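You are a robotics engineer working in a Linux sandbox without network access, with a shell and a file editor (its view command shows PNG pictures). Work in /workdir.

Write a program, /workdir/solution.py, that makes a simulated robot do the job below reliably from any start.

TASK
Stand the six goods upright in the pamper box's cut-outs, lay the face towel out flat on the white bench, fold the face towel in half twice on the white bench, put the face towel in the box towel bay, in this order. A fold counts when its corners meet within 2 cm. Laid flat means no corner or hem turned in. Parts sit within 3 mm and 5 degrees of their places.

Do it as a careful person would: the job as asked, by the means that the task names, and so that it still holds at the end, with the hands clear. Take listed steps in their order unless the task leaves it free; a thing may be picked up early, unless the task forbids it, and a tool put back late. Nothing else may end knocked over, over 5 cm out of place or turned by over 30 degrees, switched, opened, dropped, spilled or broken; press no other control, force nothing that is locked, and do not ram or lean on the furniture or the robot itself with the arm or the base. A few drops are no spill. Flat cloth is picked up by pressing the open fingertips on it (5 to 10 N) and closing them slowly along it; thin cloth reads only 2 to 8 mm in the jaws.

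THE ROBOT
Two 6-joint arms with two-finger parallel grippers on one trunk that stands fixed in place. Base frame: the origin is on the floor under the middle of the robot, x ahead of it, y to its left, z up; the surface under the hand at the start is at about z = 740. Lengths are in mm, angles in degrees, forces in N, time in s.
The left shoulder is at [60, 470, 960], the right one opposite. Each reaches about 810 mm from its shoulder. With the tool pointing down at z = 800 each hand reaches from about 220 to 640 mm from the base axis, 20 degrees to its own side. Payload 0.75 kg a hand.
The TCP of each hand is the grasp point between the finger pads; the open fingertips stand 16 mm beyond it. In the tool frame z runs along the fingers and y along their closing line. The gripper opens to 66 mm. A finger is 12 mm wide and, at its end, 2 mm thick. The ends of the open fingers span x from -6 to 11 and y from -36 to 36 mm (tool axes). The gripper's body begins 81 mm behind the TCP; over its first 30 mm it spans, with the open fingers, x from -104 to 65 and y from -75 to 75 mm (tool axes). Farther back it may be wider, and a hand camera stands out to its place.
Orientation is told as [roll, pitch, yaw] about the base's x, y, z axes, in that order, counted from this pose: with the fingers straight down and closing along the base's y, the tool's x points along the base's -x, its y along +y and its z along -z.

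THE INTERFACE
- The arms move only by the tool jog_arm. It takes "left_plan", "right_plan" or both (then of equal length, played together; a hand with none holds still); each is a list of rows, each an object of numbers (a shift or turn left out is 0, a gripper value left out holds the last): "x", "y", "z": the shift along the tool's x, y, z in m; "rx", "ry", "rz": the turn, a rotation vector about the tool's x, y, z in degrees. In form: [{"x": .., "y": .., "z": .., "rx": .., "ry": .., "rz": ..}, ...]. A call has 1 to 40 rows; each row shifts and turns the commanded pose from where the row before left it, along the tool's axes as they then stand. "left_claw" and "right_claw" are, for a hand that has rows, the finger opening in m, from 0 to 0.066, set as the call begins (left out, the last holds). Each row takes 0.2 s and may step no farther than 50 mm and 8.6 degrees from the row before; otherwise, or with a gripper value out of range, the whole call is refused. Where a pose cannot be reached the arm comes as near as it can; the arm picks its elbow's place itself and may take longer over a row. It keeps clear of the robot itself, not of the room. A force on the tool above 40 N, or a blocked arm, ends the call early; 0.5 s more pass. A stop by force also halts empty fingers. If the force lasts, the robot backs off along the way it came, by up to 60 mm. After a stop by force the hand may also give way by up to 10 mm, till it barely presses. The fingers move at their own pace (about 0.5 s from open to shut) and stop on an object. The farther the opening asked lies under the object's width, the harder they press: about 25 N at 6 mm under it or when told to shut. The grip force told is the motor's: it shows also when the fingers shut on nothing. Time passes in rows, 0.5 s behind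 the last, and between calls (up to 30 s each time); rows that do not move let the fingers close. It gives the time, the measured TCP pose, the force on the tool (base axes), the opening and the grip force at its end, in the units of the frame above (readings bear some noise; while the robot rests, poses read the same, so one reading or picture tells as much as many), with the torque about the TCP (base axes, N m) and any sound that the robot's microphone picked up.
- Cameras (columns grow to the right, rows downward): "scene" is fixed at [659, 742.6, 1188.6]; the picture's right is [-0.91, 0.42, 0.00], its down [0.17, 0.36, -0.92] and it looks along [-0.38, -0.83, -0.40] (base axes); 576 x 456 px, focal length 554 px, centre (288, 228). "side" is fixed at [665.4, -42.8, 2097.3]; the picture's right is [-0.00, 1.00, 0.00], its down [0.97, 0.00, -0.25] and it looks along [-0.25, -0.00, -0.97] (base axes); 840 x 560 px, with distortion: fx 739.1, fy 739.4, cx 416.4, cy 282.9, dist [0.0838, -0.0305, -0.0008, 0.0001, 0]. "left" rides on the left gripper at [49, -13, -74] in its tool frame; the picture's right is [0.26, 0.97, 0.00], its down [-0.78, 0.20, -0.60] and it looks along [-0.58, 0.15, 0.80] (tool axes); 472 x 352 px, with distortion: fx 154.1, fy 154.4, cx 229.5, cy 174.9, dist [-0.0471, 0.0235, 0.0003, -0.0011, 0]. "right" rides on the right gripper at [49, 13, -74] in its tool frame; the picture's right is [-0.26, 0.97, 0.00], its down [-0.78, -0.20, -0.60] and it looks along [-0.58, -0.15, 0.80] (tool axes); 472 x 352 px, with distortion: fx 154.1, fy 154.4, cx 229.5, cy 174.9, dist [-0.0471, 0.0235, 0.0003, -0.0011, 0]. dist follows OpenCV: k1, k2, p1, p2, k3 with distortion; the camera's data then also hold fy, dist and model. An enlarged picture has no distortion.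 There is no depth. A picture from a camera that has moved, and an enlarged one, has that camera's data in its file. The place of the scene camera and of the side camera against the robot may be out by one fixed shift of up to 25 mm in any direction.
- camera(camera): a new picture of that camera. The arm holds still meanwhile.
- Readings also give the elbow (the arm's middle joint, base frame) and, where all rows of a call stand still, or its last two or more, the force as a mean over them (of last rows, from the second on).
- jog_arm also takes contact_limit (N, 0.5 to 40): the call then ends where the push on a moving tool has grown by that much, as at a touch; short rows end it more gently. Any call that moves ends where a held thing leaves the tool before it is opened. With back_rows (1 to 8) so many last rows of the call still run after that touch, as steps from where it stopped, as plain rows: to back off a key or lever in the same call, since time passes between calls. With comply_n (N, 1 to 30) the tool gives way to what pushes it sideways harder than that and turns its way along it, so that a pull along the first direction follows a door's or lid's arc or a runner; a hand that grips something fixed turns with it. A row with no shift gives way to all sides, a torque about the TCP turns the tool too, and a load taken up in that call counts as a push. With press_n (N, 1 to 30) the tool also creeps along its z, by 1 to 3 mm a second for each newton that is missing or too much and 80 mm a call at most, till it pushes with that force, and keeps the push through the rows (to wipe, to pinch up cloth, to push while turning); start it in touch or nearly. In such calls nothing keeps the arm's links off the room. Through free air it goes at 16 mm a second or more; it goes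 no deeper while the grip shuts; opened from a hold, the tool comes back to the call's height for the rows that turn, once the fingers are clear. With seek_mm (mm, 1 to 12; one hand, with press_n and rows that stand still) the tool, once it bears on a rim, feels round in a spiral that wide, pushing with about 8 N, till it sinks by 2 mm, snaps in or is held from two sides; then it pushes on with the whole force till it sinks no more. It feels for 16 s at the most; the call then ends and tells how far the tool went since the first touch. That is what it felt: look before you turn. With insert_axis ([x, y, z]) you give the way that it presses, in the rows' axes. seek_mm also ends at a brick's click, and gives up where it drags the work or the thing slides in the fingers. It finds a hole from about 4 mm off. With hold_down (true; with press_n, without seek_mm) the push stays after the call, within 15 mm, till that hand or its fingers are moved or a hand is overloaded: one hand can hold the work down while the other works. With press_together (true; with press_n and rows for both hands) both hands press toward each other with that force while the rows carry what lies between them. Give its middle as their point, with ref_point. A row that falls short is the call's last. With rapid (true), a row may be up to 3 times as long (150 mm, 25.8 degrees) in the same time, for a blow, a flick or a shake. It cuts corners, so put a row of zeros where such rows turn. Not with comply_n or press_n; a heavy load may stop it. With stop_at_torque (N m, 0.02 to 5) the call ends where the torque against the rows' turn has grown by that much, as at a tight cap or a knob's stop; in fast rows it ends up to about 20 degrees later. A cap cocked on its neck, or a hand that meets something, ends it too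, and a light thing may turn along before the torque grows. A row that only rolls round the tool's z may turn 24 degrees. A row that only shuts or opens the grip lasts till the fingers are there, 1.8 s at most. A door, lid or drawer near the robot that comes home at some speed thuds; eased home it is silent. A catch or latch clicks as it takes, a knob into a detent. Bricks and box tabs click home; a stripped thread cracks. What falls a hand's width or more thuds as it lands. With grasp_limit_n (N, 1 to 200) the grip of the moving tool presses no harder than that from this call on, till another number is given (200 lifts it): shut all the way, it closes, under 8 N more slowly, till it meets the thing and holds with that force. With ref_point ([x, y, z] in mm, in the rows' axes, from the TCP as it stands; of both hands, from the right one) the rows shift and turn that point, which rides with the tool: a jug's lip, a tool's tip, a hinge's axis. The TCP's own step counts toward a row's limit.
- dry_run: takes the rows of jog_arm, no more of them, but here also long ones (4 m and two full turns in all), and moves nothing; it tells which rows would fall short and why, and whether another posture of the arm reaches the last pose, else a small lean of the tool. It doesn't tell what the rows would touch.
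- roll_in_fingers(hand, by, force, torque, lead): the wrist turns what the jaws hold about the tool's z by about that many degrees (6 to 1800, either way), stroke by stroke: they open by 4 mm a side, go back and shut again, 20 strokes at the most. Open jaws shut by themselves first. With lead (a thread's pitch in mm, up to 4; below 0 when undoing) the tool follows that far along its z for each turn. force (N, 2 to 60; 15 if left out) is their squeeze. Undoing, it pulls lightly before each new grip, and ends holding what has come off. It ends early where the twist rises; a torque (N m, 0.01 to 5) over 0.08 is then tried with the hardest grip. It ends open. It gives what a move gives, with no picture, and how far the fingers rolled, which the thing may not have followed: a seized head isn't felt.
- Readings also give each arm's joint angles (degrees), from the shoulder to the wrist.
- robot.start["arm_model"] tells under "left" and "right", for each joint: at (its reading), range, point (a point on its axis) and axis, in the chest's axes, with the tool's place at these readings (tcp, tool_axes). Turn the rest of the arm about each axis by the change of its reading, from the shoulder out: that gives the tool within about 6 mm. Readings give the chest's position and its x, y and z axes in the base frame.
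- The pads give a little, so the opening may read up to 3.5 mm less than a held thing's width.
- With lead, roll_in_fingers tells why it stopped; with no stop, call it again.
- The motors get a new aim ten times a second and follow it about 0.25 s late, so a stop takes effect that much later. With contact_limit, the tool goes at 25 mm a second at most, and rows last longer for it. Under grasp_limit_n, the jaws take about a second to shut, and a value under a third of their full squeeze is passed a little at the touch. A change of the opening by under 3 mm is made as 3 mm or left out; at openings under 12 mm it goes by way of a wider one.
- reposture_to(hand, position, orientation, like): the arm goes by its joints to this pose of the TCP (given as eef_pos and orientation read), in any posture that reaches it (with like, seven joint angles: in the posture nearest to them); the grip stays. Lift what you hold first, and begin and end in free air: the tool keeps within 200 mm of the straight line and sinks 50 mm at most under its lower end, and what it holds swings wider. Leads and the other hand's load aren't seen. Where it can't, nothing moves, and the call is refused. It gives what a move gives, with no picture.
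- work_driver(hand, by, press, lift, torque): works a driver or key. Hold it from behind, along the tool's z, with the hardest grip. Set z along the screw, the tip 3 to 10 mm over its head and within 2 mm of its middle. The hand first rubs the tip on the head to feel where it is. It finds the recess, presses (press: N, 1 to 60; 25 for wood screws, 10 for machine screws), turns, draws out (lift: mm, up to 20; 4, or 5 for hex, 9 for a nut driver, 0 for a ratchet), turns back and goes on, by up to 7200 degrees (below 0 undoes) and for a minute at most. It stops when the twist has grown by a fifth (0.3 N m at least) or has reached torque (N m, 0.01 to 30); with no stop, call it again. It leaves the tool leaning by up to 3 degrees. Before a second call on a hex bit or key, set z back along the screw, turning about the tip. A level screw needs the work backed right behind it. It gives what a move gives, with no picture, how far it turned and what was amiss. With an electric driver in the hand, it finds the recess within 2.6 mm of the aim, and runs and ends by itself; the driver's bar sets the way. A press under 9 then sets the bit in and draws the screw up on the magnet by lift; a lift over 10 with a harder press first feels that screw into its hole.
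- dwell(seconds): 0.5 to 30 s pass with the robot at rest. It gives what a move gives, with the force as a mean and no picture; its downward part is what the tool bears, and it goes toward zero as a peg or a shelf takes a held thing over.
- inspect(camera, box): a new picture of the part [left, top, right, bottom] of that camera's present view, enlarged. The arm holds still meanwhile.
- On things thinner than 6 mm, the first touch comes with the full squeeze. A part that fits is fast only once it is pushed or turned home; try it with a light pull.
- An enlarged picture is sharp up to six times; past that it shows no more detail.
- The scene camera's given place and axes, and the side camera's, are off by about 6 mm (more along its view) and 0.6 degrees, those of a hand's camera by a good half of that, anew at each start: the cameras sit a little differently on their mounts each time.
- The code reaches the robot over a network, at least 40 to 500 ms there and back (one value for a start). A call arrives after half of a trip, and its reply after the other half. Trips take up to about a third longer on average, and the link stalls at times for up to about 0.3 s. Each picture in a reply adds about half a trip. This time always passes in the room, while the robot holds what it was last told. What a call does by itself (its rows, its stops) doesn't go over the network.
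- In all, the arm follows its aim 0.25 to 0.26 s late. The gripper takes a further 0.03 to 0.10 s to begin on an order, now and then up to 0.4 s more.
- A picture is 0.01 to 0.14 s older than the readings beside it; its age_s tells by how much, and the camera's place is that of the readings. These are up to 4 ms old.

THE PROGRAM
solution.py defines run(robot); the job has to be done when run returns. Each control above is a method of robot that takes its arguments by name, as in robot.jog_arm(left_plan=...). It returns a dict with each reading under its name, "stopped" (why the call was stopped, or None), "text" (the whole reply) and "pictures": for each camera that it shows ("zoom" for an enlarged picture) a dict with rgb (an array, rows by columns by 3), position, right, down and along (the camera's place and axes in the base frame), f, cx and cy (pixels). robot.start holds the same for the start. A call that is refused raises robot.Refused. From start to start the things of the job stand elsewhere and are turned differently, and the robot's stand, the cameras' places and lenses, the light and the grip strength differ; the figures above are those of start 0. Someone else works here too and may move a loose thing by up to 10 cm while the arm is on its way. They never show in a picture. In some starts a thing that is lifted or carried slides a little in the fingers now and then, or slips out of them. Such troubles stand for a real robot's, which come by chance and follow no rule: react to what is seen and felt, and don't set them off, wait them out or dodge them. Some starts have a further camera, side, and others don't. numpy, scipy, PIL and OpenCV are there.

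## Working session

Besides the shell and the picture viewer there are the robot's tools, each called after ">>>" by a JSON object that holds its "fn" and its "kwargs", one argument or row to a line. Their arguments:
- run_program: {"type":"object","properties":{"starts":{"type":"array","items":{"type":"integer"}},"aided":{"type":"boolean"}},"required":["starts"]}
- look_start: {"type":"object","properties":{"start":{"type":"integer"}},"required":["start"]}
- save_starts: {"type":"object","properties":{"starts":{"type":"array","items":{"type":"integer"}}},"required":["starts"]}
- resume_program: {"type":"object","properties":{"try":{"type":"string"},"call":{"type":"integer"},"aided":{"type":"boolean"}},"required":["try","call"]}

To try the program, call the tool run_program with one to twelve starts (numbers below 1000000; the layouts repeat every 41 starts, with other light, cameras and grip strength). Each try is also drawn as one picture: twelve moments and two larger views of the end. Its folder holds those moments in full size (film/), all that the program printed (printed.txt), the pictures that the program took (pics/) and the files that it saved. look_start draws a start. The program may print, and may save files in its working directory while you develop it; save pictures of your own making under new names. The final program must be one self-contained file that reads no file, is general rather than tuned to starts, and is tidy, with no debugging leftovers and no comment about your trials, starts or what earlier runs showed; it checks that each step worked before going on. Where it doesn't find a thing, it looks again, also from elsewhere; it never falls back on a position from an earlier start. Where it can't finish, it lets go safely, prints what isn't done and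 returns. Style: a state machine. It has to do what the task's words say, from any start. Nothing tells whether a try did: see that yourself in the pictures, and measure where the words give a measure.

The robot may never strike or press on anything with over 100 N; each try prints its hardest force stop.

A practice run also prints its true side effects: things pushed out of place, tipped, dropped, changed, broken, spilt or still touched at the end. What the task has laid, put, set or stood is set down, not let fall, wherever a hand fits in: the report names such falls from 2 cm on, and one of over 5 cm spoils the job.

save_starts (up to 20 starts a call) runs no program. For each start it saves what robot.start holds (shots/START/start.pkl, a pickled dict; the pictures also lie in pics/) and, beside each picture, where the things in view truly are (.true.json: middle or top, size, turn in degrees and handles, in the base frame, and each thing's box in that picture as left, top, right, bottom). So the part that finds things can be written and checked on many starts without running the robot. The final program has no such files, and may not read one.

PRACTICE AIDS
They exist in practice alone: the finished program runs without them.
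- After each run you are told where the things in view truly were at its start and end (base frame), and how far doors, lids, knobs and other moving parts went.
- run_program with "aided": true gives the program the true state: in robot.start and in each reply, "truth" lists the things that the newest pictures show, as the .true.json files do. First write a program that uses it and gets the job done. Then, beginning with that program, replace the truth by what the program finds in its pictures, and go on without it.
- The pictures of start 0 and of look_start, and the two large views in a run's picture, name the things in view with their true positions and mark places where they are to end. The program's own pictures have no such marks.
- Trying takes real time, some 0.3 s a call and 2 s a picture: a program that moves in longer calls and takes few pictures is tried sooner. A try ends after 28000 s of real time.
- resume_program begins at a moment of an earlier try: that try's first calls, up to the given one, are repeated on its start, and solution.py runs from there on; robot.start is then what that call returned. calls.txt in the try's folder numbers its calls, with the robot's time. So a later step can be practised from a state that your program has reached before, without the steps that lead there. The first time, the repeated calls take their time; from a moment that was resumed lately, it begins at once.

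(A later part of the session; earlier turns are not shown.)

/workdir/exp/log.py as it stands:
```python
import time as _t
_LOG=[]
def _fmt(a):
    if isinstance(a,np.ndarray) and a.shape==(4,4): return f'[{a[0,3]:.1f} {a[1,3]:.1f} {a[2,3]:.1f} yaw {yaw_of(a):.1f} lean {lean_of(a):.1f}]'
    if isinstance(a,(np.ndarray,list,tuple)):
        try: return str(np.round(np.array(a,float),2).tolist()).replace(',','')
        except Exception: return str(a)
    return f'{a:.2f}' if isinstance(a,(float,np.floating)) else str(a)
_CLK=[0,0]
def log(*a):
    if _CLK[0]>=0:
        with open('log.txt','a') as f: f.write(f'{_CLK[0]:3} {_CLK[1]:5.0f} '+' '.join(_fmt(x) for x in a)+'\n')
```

```bash
cd /workdir; ls; wc -l src/*.py exp/*.py; cat build.sh; cat src/80_towel.py
```

```text
build.sh
c0.py
c1.py
c2.py
d1.py
d10.py
d11.py
d12.py
d13.py
d14.py
d2.py
d3.py
d4.py
d5.py
d6.py
d7.py
d8.py
d9.py
dbg
dev.py
exp
fit0.py
h0.py
kin0.py
kin1.py
lay0.py
lib.py
mont.py
pics
rd.py
runs
shots
sm.py
solution.py
src
start0
t1.py
t2.py
t3.py
v.sh
     9 src/00_head.py
   275 src/10_arm.py
   180 src/20_shapes.py
   130 src/30_view.py
   184 src/40_find.py
    95 src/45_cloth.py
   108 src/50_rig.py
   151 src/60_plan.py
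   341 src/70_goods.py
   323 src/80_towel.py
     9 src/90_job.py
    83 exp/core0.py
    19 exp/e1.py
    21 exp/e2.py
    28 exp/e3.py
    18 exp/e4.py
    56 exp/e5.py
    23 exp/e6.py
    16 exp/e7.py
    11 exp/g1.py
    84 exp/hook.py
    12 exp/log.py
     1 exp/p.py
     9 exp/r.py
    17 exp/t1.py
    19 exp/t2.py
    19 exp/t3.py
    14 exp/t4.py
    47 exp/tw.py
  2302 total
#!/bin/sh
# build.sh final -> tidy solution.py ; build.sh [extra.py ...] -> solution.py with logging
cd /workdir
python3 - "$@" <<'P'
import glob,sys,re
parts=[open(f).read().strip('\n') for f in sorted(glob.glob('src/*.py'))]
s=parts[0]+'\n\n'+'\n\n\n'.join(parts[1:])+'\n'
lg=open('exp/log.py').read()
open('lib.py','w').write(s+lg+'\n_CLK[0]=-1\n')
if sys.argv[1:]==['final']: s=re.sub(r'(?m)^\s*log\(.*\n','',s) if False else ''.join(l for l in s.splitlines(True) if not l.lstrip().startswith('log('))
else:
    s+='\n\n'+lg+open('exp/hook.py').read()
    for f in sys.argv[1:]: s+='\n\n'+open(f).read()
open('solution.py','w').write(s)
compile(s,'solution.py','exec')
P
# ------------------------------------------------------------------ the towel

MIDLINE = 25.0


def hanging(arm, x, z, half=132, least=0):
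    """The pose in which a hand holds its corner of the towel's hem, which runs from left to right."""
    return arm.reaching([x, MIDLINE + arm.side * half, z], -45 * arm.side, least)


def pair_routes(arms, tips):
    """Each hand's poses from rest to a pinch across its tip and on to hanging, or None if they can't be gone."""
    options = []
    for arm, tip, other in zip(arms, tips, tips[::-1]):
        spot, routes = tip.place + PAR["in0"] * toward(tip.inward) + UP * 2, []
        for lean in (0, 10, -10, 20, 30):
            T = tips_at(spot, tip.inward, lean, tip.inward)
            beside = shifted(T, 50 * unit(tip.place - other.place) + UP * 110)
            if spot[0] > 255 and min(arm.ease(T), arm.ease(shifted(T, UP * 110))) > 1:
                route = [resting(arm), beside, shifted(T, UP * 110), T, shifted(T, UP * 90), hanging(arm, 450, 1080, 120, 20)]
                routes.append((lean ** 2 / 15, route))
        options.append(routes)
    for left, right in sorted(product(*options), key=lambda pair: pair[0][0] + pair[1][0]):
        routes = dict(zip(arms, (left[1], right[1])))
        if room_along(routes) > 8:
            return routes
    return None


class Folding:
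    """The states that lay the towel out, fold it and put it away. Each gives the next state."""

    def views_of(self, points, count, height):
        """Look at the points from so many places, with one hand after the other."""
        plans, views = vantages(self.rig.arms, points, count, height), []
        for arm in sorted(self.rig.arms, key=lambda arm: arm.side * arm.goal[1, 3]):
            for T in sorted((T for chosen, T in plans if chosen is arm), key=lambda T: arm.joints(T)[5]):
                self.rest(*[other for other in self.rig.arms if other is not arm])
                self.rig.travel({arm: T}, HIGH - 40, 40, {arm: 66})
                views.append(self.rig.look(arm, points))
        return views

    def see_towel(self, count):
        """Find the towel, first where it was last; keeps its outline and gives so many close views of it."""
        for place in [self.towel_place, *([x, y, BENCH] for y in (400, 100, -200) for x in (380, 600))]:
            place = np.array(place, float)
            wide = level(Chart(place[:2] - 200, place[:2] + 201, 50).spots.reshape(-1, 2), BENCH)
            try:
                rough = Outline(self.views_of(wide, 1, 1040), place, 420)
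            except Trouble:
                continue
            if rough.area > 5000:
                break
        else:
            raise Trouble("the towel is not to be seen")
        views = []
        for more in (count, 2, 2):
            rim = rough.points[::20]
            views += self.views_of(np.vstack([rim + 25 * unit(rim - rough.middle), (rim + rough.middle)[::3] / 2]), more, 960)
            rough = self.outline = Outline(views, rough.middle, 280)
            self.towel_place = rough.middle
            log("towel", rough.middle, rough.area / SIDE ** 2, rough.sure.mean(), len(views))
            if rough.sure.mean() > 0.97:
                return views
        raise Trouble("the towel's outline is not to be seen all round")

    def see_corner(self, arm, corners, k, z=BENCH + 3):
        """Where the towel's edges meet near one of its expected corners, in a new view from where the hand is."""
        corner = corners[k]
        ways = [unit(corners[other % 4] - corner) for other in (k - 1, k + 1)]
        view = self.rig.look(arm, corner + level(oblong(150, 150), 0))
        outline = Outline([view], corner, 100, z)
        found = crossing(*[outline.line(corner + 15 * way, corner + 65 * way, 24) for way in ways])
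        log("corner", arm.name, k, found, found - corner)
        return found

    def lower(self, holds, opening, press=0.3):
        """Set the open fingertips down at {arm: pose}."""
        rig = self.rig
        rig.travel({arm: shifted(T, UP * 50) for arm, T in holds.items()}, BENCH + 110, claws=dict.fromkeys(holds, opening))
        rig.move({arm: [shifted(T, UP * 16)] for arm, T in holds.items()}, 10)
        for arm in holds:
            arm.learn(0.7)
        rig.move({arm: [T] for arm, T in holds.items()}, 6, press=press)
        log("down", *[(arm.name, _fmt(arm.tips - apply(T, FINGERTIPS)), _fmt(arm.force)) for arm, T in holds.items()])

    def pinch(self, holds, opening, press=0.3):
        """Pinch up the cloth at {arm: pose}."""
        self.lower(holds, opening, press)
        self.rig.grip(dict.fromkeys(holds, 0))
        log("pinched", [(arm.opening, arm.squeeze) for arm in holds], _tw())
        self.check_hold(holds)

    def check_hold(self, arms):
        if any(arm.opening < 1.5 for arm in arms):
            raise Trouble("the fingers have no hold of the towel")

    def let_go(self, arms, opening=66):
        self.rig.grip(dict.fromkeys(arms, opening))
        self.rig.move({arm: [shifted(arm.goal @ pose([0, 0, -40]), UP * rise) for rise in (0, 70)] for arm in arms}, 14)

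    def inspect_towel(self):
        """See whether the towel lies flat; if not, choose two tips to spread it by."""
        views = self.see_towel(4)
        if self.lies_flat():
            return self.fold_once
        self.spreads += 1
        if self.spreads > 12:
            raise GiveUp("the towel would not lie flat")
        tips = sorted(find_tips(views, self.outline.middle), key=lambda tip: -tip.merit)[:5]
        log("tips", *[_fmt([*tip.place[:2], tip.inward, tip.merit]) for tip in tips], _tw())
        middle = self.outline.middle

        def worth(pair):
            return sum(np.log(tip.merit) + np.linalg.norm(tip.place - middle) / 250 for tip in pair)

        pairs = [pair for pair in permutations(tips, 2) if 100 < np.linalg.norm(pair[0].place - pair[1].place) < SIDE + 20]
        for pair in sorted((pair for pair in pairs if pair[0].place[1] > pair[1].place[1]), key=worth, reverse=True):
            self.routes = pair_routes(self.rig.arms, pair)
            log("pair", pair[0].place, pair[1].place, bool(self.routes))
            if self.routes:
                self.turns_over = np.cross(pair[1].place - pair[0].place, toward(pair[0].inward) + toward(pair[1].inward))[2] < 0
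                return self.spread
            between = (pair[0].place + pair[1].place) / 2
            shifts = [[x, y, BENCH] - between for x in range(330, 531, 40) for y in (-40, 0, 40, 80)]
            for shift in sorted(shifts, key=np.linalg.norm):
                if middle[0] + shift[0] > max(self.front + 50, 300) and all(
                        pair_routes(self.rig.arms, [tip.moved(pose(shift + slip)) for tip in pair]) for slip in 20 * np.array([[1, 1, 0], [1, -1, 0], [-1, 0, 0]])):
                    self.towel_shift = shift
                    return self.pull_heap
        raise Trouble("the towel shows no corners")

    def lies_flat(self):
        try:
            corners = self.outline.corners()
        except Trouble:
            return False
        sides = np.linalg.norm(corners - np.roll(corners, 1, 0), axis=1)
        gaps = np.linalg.norm(self.outline.points - corners[:, None], axis=2).min(1)
        log("flat?", sides, gaps, self.outline.area / SIDE ** 2, corners[:, :2], _tw())
        self.corners = corners
        return abs(sides - SIDE + 8).max() < 22 and gaps.max() < 14 and self.outline.area > 0.91 * SIDE ** 2

    def drag(self, shift, angle=0.0, lead=0.7):
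        """Press the open fingertips on the towel, toward its leading side, and slide and turn it as far as one hand can."""
        rig, middle = self.rig, self.outline.middle
        ahead = self.outline.points - middle
        spot = middle + lead * ahead[np.argmax(ahead @ unit(shift) - 2 * abs(np.cross(unit(shift), ahead)[:, 2]))]
        spot[0] = max(spot[0], 262)
        motion = [upright(middle + share * shift, share * angle) @ pose(-middle) for share in np.linspace(0, 1, 7)]
        plans = []
        for arm, facing in product(rig.arms, range(-180, 180, 30)):
            poses = [T @ tips_at(spot, facing) for T in motion]
            fine = np.minimum.accumulate([arm.ease(T) > 1 and T[0, 3] > 255 for T in poses]).sum()
            awkward = abs(wrap(facing + angle / 2 - arm.bearing(spot))) / 500 + arm.distance(spot) / 2000
            plans.append((fine - awkward, arm, poses[:fine]))
        _, arm, poses = max(plans, key=first)
        if len(poses) < 2:
            raise Trouble("the towel is out of reach")
        self.rest(*[other for other in rig.arms if other is not arm])
        self.lower({arm: shifted(poses[0], UP * 42)}, 66, 0.5)
        while arm.goal[2, 3] - arm.now[2, 3] > 1 and apply(arm.goal, FINGERTIPS)[2] > BENCH + 2:
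            rig.shift(arm, -UP * 5, 5, press=0.5)
        height = UP * (arm.tips[2] - BENCH)
        rig.move({arm: [shifted(T, height) for T in poses[1:]]}, 15, press=0.4)
        log("dragged", arm.name, len(poses), height[2], arm.tips, arm.force)
        rig.shift(arm, UP * 80, 14)
        self.towel_place = apply(motion[len(poses) - 1], middle)
        self.open_side += yaw_of(motion[len(poses) - 1])

    def pull_heap(self):
        """Pull the towel to where both hands reach two of its tips."""
        self.drag(self.towel_shift)
        return self.inspect_towel

    def spread(self):
        """Lift the towel by two corners, draw its hem taut and lay it down toward the robot."""
        rig = self.rig
        self.rest()
        rig.move({arm: route[1:3] for arm, route in self.routes.items()}, claws=dict.fromkeys(rig.arms, 50))
        self.pinch({arm: route[3] for arm, route in self.routes.items()}, 50)
        rig.move({arm: route[4:5] for arm, route in self.routes.items()}, 15)
        self.check_hold(rig.arms)
        rig.move({arm: [route[5], hanging(arm, 680, 1050)] for arm, route in self.routes.items()}, 20)
        self.check_hold(rig.arms)
        log("hang", rig.left.tips - rig.right.tips, [arm.opening for arm in rig.arms], _tw())
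        near = max(self.front + 5, 280)
        end = near + (55 if self.turns_over else 30)
        self.towel_place = np.array([near + SIDE / 2, MIDLINE, BENCH])
        course = [(0, 985), (0.25, 915), (0.55, 835), (0.85, 765), (1, 752)]
        rig.move({arm: [hanging(arm, 665 + share * (end - 665), z) for share, z in course] for arm in rig.arms}, 20)
        log("lying", self.turns_over, rig.left.tips, rig.right.tips)
        self.let_go(rig.arms)
        log("laid", _snap("laid"))
        return self.inspect_towel

    def fold_once(self):
        """Carry the two near corners over to the far ones."""
        rig, corners = self.rig, self.corners.copy()
        near, far = {rig.right: 0, rig.left: 3}, {rig.right: 1, rig.left: 2}
        ahead = unit(corners[1] + corners[2] - corners[0] - corners[3])
        inward = {arm: np.cross(ahead, UP) * arm.side for arm in rig.arms}
        self.rest()
        above = {arm: tips_at(corners[near[arm]] + 35 * ahead + 45 * inward[arm] + UP * 90, heading(ahead) - 45 * arm.side, 15, heading(ahead) - 45 * arm.side) for arm in rig.arms}
        for arm in rig.arms:
            above[arm] = shifted(above[arm], -inward[arm] * 50)
        rig.travel(above, HIGH - 40, claws=dict.fromkeys(rig.arms, 66))
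        for arm in rig.arms:
            corners[near[arm]] = self.see_corner(arm, self.corners, near[arm])
        starts = {arm: corners[near[arm]] + 9 * ahead + 9 * inward[arm] + UP * 2 for arm in rig.arms}

        def at(arm, share):
            end = corners[far[arm]] - PAR["short1"] * ahead + PAR["in1"] * inward[arm] + UP * 18
            place = starts[arm] + (end - starts[arm]) * (1 - np.cos(np.pi * share)) / 2 + UP * 75 * np.sin(np.pi * share)
            facing = heading(inward[arm]) + arm.side * (70 * share - 35)
            return tips_at(place, facing, 20 * share, facing)

        self.pinch({arm: at(arm, 0) for arm in rig.arms}, 50)
        log("bite", *[_fmt([(arm.tips - corners[near[arm]]) @ way for way in (ahead, inward[arm])]) for arm in rig.arms])
        rig.move({arm: [at(arm, k / 10) for k in range(1, 7)] for arm in rig.arms}, 20)
        self.check_hold(rig.arms)
        for arm in rig.arms:
            corners[far[arm]] = self.see_corner(arm, self.corners, far[arm])
        rig.move({arm: [at(arm, k / 10) for k in range(7, 11)] for arm in rig.arms}, 14)
        log("over", *[_fmt([(arm.tips - corners[far[arm]]) @ way for way in (ahead, inward[arm], UP)]) for arm in rig.arms], _tw())
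        self.check_hold(rig.arms)
        self.let_go(rig.arms)
        self.open_side = heading(ahead)
        self.towel_place = corners.mean(0) + ahead * SIDE / 4
        log("fold1", _snap("fold1"), _err(ahead))
        return self.inspect_half

    def see_folded(self, length, width):
        """Keep the corners of the folded towel, the open side running from corner 1 to corner 2."""
        self.see_towel(2)
        corners = self.outline.corners()
        sides = (corners + np.roll(corners, -1, 0)) / 2 - corners.mean(0)
        self.corners = np.roll(corners, 1 - np.argmax(unit(sides) @ toward(self.open_side)), 0)
        self.open_side = heading(self.corners[2] - self.corners[1]) - 90
        sides = np.linalg.norm(self.corners - np.roll(self.corners, -1, 0), axis=1)
        log("folded", sides, self.open_side, self.corners[:, :2], _tw())
        return abs(sides - [width, length, width, length]).max()

    def inspect_half(self):
        """Check the first fold, and bring the towel to where the left hand can fold it again."""
        if self.see_folded(SIDE, 146) > 25:
            raise GiveUp("the first fold is askew")
        place = np.array([max(self.front + 95, 400), 290, BENCH])
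        if np.linalg.norm(self.corners.mean(0) - place) > 50:
            self.drag(place - self.outline.middle)
            return self.inspect_half
        return self.fold_again

    def fold_again(self):
        """Carry the left end of the halved towel over to its right end."""
        rig, arm, corners = self.rig, self.rig.left, self.corners.copy()
        way, inward = unit(corners[1] - corners[2]), -toward(self.open_side)
        facing = self.open_side
        self.rest(rig.right)
        rig.travel({arm: tips_at(corners[2] + 25 * way + UP * 100, facing, 10, facing)}, HIGH - 40, claws={arm: 66})
        corners[2] = self.see_corner(arm, self.corners, 2, BENCH + 6)
        start = corners[2] + PAR["from2"] * inward + 10 * way + UP * 5

        def at(share):
            end = corners[1] + PAR["from2"] * inward - PAR["short2"] * way + UP * 32
            place = start + (end - start) * (1 - np.cos(np.pi * share)) / 2 + UP * 80 * np.sin(np.pi * share)
            return tips_at(place, facing, 10 - 60 * share, heading(way))

        self.pinch({arm: at(0)}, 56, 0.4)
        log("bite", [(arm.tips - corners[2]) @ w for w in (way, inward)])
        rig.move({arm: [at(k / 10) for k in range(1, 7)]}, 20)
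        self.check_hold([arm])
        corners[1] = self.see_corner(arm, self.corners, 1, BENCH + 6)
        rig.move({arm: [at(k / 10) for k in range(7, 11)]}, 14)
        log("over", [(arm.tips - corners[1]) @ w for w in (way, inward, UP)], _tw())
        self.check_hold([arm])
        self.let_go([arm], 30)
        self.towel_place = corners[1] + 72 * (inward - way)
        log("fold2", _snap("fold2"), _err(way))
        return self.inspect_quarter

    def inspect_quarter(self):
        """Check the second fold, and bring the towel to where the right hand can lift it by its open corner."""
        if self.see_folded(146, 146) > 30:
            raise GiveUp("the second fold is askew")
        place = np.array([max(self.front + 105, 390), -70, BENCH])
        angle = wrap(-45 - self.open_side)
        if np.linalg.norm(self.corners.mean(0) - place) > 60 or abs(angle) > 25:
            self.drag(place - self.outline.middle, angle, 0)
            return self.inspect_quarter
        return self.stow

    def stow(self):
        """Lift the folded towel by its open corner and lay it into the bay along a diagonal."""
        rig, arm = self.rig, self.rig.right
        self.rest(rig.left)
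        rig.travel({arm: self.view_of(arm, apply(self.box, [0, 0, 0]), 1000)}, HIGH, claws={arm: 66})
        if self.see_box(rig.look(arm)) is None:
            raise Trouble("the box is not where it was")
        inward = heading(self.corners[3] - self.corners[1])
        spot = self.corners[1] + PAR["in3"] * toward(inward) + UP * PAR["z3"]
        log("before stow", _err(toward(inward)))
        self.pinch({arm: tips_at(spot, inward - 90, PAR["lean3"], inward)}, 66, 0.6)
        rig.move({arm: [tips_at(spot + along * toward(inward) + UP * rise, inward - 90, lean, inward) for along, rise, lean in ((50, 100, 14), (70, 230, 0))]}, 15)
        self.check_hold([arm])
        middle = apply(self.box, BAY_MIDDLE)
        course = [(60, 235, 0), (55, 170, 0), (10, 135, 10), (-35, 75, 15), (-62, 20, 12)]
        routes = [[tips_at(middle + along * toward(way) + UP * rise, way + side, lean, way) for along, rise, lean in course]
                  for way in yaw_of(self.box) + np.array([45, 135]) for side in (-90,)]
        route = max(routes, key=lambda route: min(map(arm.ease, route)))
        log("route", [min(map(arm.ease, r)) for r in routes], _snap("hang3"))
        rig.move({arm: route[:1]}, 25)
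        self.check_hold([arm])
        rig.move({arm: route[1:]}, 12)
        self.let_go([arm], 56)
        self.rest(arm)
        log("stowed", _snap("stowed"), _err(at_height(route[0][:3, 3] - route[-1][:3, 3], 0)))
        return self.return_box

    def return_box(self):
        self.slide_box(self.home)
        self.rest()
        return None
```

```bash
cd /workdir; cat src/45_cloth.py; cat exp/hook.py exp/r.py exp/p.py exp/log.py; cat v.sh
```

```text
# ------------------------------------------------------------------ finding the towel

SIDE, LAYER = 297.0, 6.0


class Tip:
    """A sharp point of the towel's outline, with the heading that leads from it into the cloth."""

    def __init__(self, place, inward, merit):
        self.place, self.inward, self.merit = at_height(place, BENCH), inward, merit

    def moved(self, T):
        return Tip(apply(T, self.place), self.inward + yaw_of(T), self.merit)


class Outline:
    """The towel's outline at height z round a place, as far as all the views agree on it.

    Its points run anticlockwise, 1 mm apart; `sure` tells which of them are edges of the cloth
    rather than of the views.
    """

    def __init__(self, views, place, reach, z=BENCH + 3):
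        chart = Chart(place[:2] - reach, place[:2] + reach, max(0.5, reach / 200))
        seen, bare = np.zeros((2, *chart.spots.shape[:2]), bool)
        for view in views:
            teal, shown = chart.paint(view, view.teal, z)
            seen |= shown
            bare |= shown & (teal < 0)
        loops = cv2.findContours((seen & ~bare).astype(np.uint8), cv2.RETR_EXTERNAL, cv2.CHAIN_APPROX_NONE)[0]
        loop = max(loops, key=cv2.contourArea, default=np.zeros((1, 1, 2), np.int32))
        self.area = cv2.contourArea(loop) * chart.cell ** 2
        if self.area < 400:
            raise Trouble("the towel is not to be seen")
        cells = loop[:, 0, ::-1]
        sure = cv2.dilate(bare.astype(np.uint8), np.ones((3, 3)))[cells[:, 0], cells[:, 1]]
        points = gaussian_filter1d(chart.low + chart.cell * cells, 1.5, axis=0, mode="wrap")
        along = np.concatenate([[0], np.linalg.norm(np.diff(points, axis=0), axis=1).cumsum()])
        steps = np.arange(0, along[-1], 1.0)
        self.points = np.transpose([np.interp(steps, along, values) for values in (*points.T, np.full(len(along), BENCH))])
        self.sure = np.interp(steps, along, sure) > 0.5
        moments = cv2.moments(self.points[:, :2].astype(np.float32))
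        self.middle = np.array([moments["m10"], moments["m01"], BENCH * moments["m00"]]) / moments["m00"]

    def tips(self):
        """The places where two straight edges meet sharply at about a right angle."""
        def at(step):
            return np.roll(self.points, -step, 0)

        ahead, behind = unit(at(16) - at(4)), unit(at(-16) - at(-4))
        sine = np.cross(ahead, behind)[:, 2]
        angle = np.degrees(np.arctan2(sine, (ahead * behind).sum(1)))
        meet = at(4) + ahead * (np.cross(at(-4) - at(4), behind)[:, 2] / np.maximum(sine, 0.1))[:, None]
        blunt = np.linalg.norm(meet - self.points, axis=1)
        bent = abs(np.cross(ahead, at(10) - at(4))[:, 2]) + abs(np.cross(behind, at(-10) - at(-4))[:, 2])
        merit = np.exp(-((angle - 90) / 35) ** 2 - (blunt / 4) ** 2 - (bent / 2) ** 2)
        merit *= minimum_filter1d(self.sure, 25, mode="wrap")
        peaks = np.flatnonzero((merit > 0.1) & (merit == maximum_filter1d(merit, 25, mode="wrap")))
        return [Tip(meet[k], heading(ahead[k] + behind[k]), merit[k]) for k in peaks]

    def line(self, a, b, band):
        """The straight edge that runs within a band from a to b, as a point and a direction."""
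        point, way, length = (a + b) / 2, unit(b - a), np.linalg.norm(b - a)
        points = self.points[self.sure & (abs((self.points - point) @ way) < length / 2)]
        for width in (band, max(band / 2, 2), max(band / 4, 2)):
            points = points[abs(np.cross(way, points - point)[:, 2]) < width]
            if len(points) < 0.3 * length:
                raise Trouble("an edge of the towel is not straight")
            x, y, *point = cv2.fitLine(points[:, :2].astype(np.float32), cv2.DIST_HUBER, 1, 0.01, 0.01)[:, 0]
            point, way = at_height(point, BENCH), np.array([x, y, 0.0]) * np.sign(x * way[0] + y * way[1])
        return point, way

    def corners(self):
        """Where its four sides meet, anticlockwise from the near right one."""
        box = level(cv2.boxPoints(cv2.minAreaRect(self.points[:, :2].astype(np.float32))), BENCH)
        box = sorted(box, key=lambda corner: wrap(heading(corner - box.mean(0))))
        sides = [self.line(0.92 * a + 0.08 * b, 0.08 * a + 0.92 * b, 30) for a, b in zip(box, np.roll(box, -1, 0))]
        return np.array([crossing(sides[k - 1], sides[k]) for k in range(4)])


def crossing(one, other):
    (p, u), (q, v) = one, other
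    return p + u * np.cross(q - p, v)[2] / np.cross(u, v)[2]


def find_tips(views, place):
    """The tips that lie on the bench: those that different views put at the same place."""
    found = [tip for view in views for tip in Outline([view], place, 260).tips()]
    tips = []
    for tip in sorted(found, key=lambda tip: -tip.merit):
        same = [other for other in found if np.linalg.norm(other.place - tip.place) < 7]
        if all(np.linalg.norm(other.place - tip.place) > 12 for other in tips):
            inward = heading(sum(other.merit * toward(other.inward) for other in same))
            tips.append(Tip(tip.place, inward, sum(other.merit for other in same) / len(views)))
    return tips
import pickle as _pk, io as _io, os as _os
TRUTH={}
class Spy:
    def __init__(s,r): s.r=r;s.start=r.start;s.Refused=r.Refused;s.eat(r.start);_CLK[0]=0
    def eat(s,reply):
        _CLK[0]+=1;_CLK[1]=reply.get('clock',_CLK[1])
        for t in reply.get('truth') or []: TRUTH[t['name'].split()[-1]]=t
        if reply.get('stopped'): log('STOPPED',reply['stopped'])
        with open('replies.txt','a') as f: f.write(f"--{_CLK[0]} "+str(reply.get('text',''))[:1500]+'\n')
        return reply
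    def __getattr__(s,n): return lambda **k: s.eat(getattr(s.r,n)(**k))
_init=Rig.__init__
Rig.__init__=lambda self,robot:_init(self,Spy(robot))
_look=Rig.look
def _look2(self,arm,*a,**k):
    v=_look(self,arm,*a,**k)
    with open('views.pkl','ab') as f: _pk.dump(dict(call=_CLK[0],name=arm.name,reading=v.reading,opening=v.opening,offsets=arm.offsets,camera=arm.camera,lens=v.lens.__dict__,png=cv2.imencode('.png',v.rgb)[1],towel=TRUTH.get('towel')),f)
    return v
Rig.look=_look2
_KINDS=('Job','Rig','Arm','Lens','Grasp','View','Outline','Tip','Chart')
def _pack(o):
    if isinstance(o,Good): return ('#good',o.name)
    if isinstance(o,Spy): return None
    if type(o).__name__=='Arm': return ('#arm',o.name)
    if type(o).__name__ in _KINDS: return ('#obj',type(o).__name__,_pack(o.__dict__))
    if isinstance(o,dict): return ('#dict',[(_pack(k),_pack(v)) for k,v in o.items()])
    if isinstance(o,(list,set,tuple)): return ('#'+type(o).__name__,[_pack(v) for v in o])
    if callable(o): return ('#method',o.__name__)
    return o
def _unpack(o,arms):
    if not isinstance(o,tuple): return o
    k=o[0]
    if k=='#good': return [g for g in GOODS if g.name==o[1]][0]
    if k=='#arm': return arms[o[1]]
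    if k=='#method': return None
    if k=='#obj':
        x=object.__new__(globals()[o[1]]);x.__dict__.update(_unpack(o[2],arms));return x
    if k=='#dict': return {_unpack(a,arms):_unpack(b,arms) for a,b in o[1]}
    return {'#list':list,'#set':set,'#tuple':tuple}[k](_unpack(v,arms) for v in o[1])
def save_state(job,name):
    with open('states.pkl','ab') as f: _pk.dump((_CLK[0],name,{a.name:_pack(a.__dict__) for a in job.rig.arms},_pack(job)),f)
def load_state(robot,run,call):
    with open(f'/workdir/runs/{run}/states.pkl','rb') as f:
        found=None
        while True:
            try: s=_pk.load(f)
            except EOFError: break
            if s[0]==call and found is None: found=s
    arms={n:object.__new__(Arm) for n in found[2]}
    for n,a in arms.items(): a.__dict__.update(_unpack(found[2][n],arms))
    job=_unpack(found[3],arms)
    if robot is not None: job.rig.robot=Spy(robot);_CLK[0]=call
    return job,found[1]
PAR=dict(in0=20,half=132,short1=30,in1=11,from2=65,short2=35,in3=20,z3=9,lean3=14)
_JOB=[None];_SN={};SNAP=[('scene',)]
def _tw():
    t=TRUTH.get('towel')
    return f"| T {_fmt(t['own_corners']).replace('.0','')} open {t.get('lies_open')} top {t.get('top_z')}" if t else ''
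def _err(way):
    t=TRUTH.get('towel')
    if not t: return ''
    c=np.array(t['own_corners']);way=unit(way);d=np.linalg.norm((c[:,None]-c)[...,:2],axis=2);M=np.array([way,np.cross(UP,way)]).T
    if d.max()>150:
        out=[]
        for i in range(4):
            j=np.argsort(d[i])[1]
            if (c[i,2],i)<(c[j,2],j): out.append(((c[i]@M)[1],_fmt((c[j]-c[i])@M)))
        return 'ERR(right,left) '+' '.join(o[1] for o in sorted(out))
    o=np.argsort(c[:,2]);return f'SPREAD {d.max():.1f} '+' '.join(f'{k}:{_fmt(((c[k]-c[o[0]])@M).round())}' for k in o)+f' z {c[o,2]-740}'
def _snap(tag):
    job=_JOB[0];rig=job.rig;t=TRUTH.get('towel')
    for c in SNAP[0]:
        if (c,) not in _SN:
            try: _SN[(c,)]=rig.robot.start['pictures'][c] if c in rig.robot.start.get('pictures',{}) else rig.robot.camera(camera=c)['pictures'][c]
            except Exception: _SN[(c,)]=None
        p=_SN[(c,)]
        if p is None: continue
        at,size={'hang':([620,25,930],190),'hang3':(rig.right.tips-UP*90,130),'stowed':(apply(job.box,BAY_MIDDLE),130),'laid':(job.towel_place,180),'fold1':(job.towel_place,150)}.get(tag,(job.towel_place,110))
        L=Lens(p);px=L.project(apply(inverse(told_pose(p)),np.array(at,float)+[[x*size,y*size,z] for x in(-1,1) for y in(-1,1) for z in((-size,size) if 'hang' in tag else (0,40))]))
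        box=[int(v) for v in (*np.clip(px.min(0),0,L.size-40),*np.clip(px.max(0),40,L.size))]
        try: z=rig.robot.inspect(camera=c,box=box)['pictures']['zoom']
        except Exception as e: log('nosnap',e);continue
        _SN['n']=_SN.get('n',0)+1;cv2.imwrite(f"s{_SN['n']:02}_{tag}.jpg",np.asarray(z['rgb'])[:,:,::-1])
    return _tw()
def run(robot):
    job,_=load_state(robot,RUN,CALL);_JOB[0]=job
    if not hasattr(job,'spreads'): job.towel_place,job.spreads=np.array([400.0,280.0,BENCH]),0
    if not hasattr(job,'open_side'): job.open_side=0.
    state=getattr(job,FROM or _);n=0
    while state:
        log('==',state.__name__);save_state(job,state.__name__)
        if n and state.__name__==UNTIL: return
        n+=1;state=state()
RUN,CALL,FROM,UNTIL='045_start12',243,None,None
import time as _t
_LOG=[]
def _fmt(a):
    if isinstance(a,np.ndarray) and a.shape==(4,4): return f'[{a[0,3]:.1f} {a[1,3]:.1f} {a[2,3]:.1f} yaw {yaw_of(a):.1f} lean {lean_of(a):.1f}]'
    if isinstance(a,(np.ndarray,list,tuple)):
        try: return str(np.round(np.array(a,float),2).tolist()).replace(',','')
        except Exception: return str(a)
    return f'{a:.2f}' if isinstance(a,(float,np.floating)) else str(a)
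_CLK=[0,0]
def log(*a):
    if _CLK[0]>=0:
        with open('log.txt','a') as f: f.write(f'{_CLK[0]:3} {_CLK[1]:5.0f} '+' '.join(_fmt(x) for x in a)+'\n')
#!/bin/sh
# v.sh RUN first last : hand views + snaps
cd /workdir; rm -f dbg/a.png dbg/b.png; python3 mont.py $1 $2 $3 ${4:-8} $((1600/${4:-8})) 2>/dev/null && mv dbg/a.png dbg/b.png; python3 sm.py $1 4 400 2>/dev/null; python3 -c "
import cv2,numpy as np,os
i=[cv2.imread(f) for f in('dbg/b.png','dbg/a.png') if os.path.exists(f)];w=min(x.shape[1] for x in i);cv2.imwrite('dbg/a.png',np.vstack([x[:,:w] for x in i]))"
```

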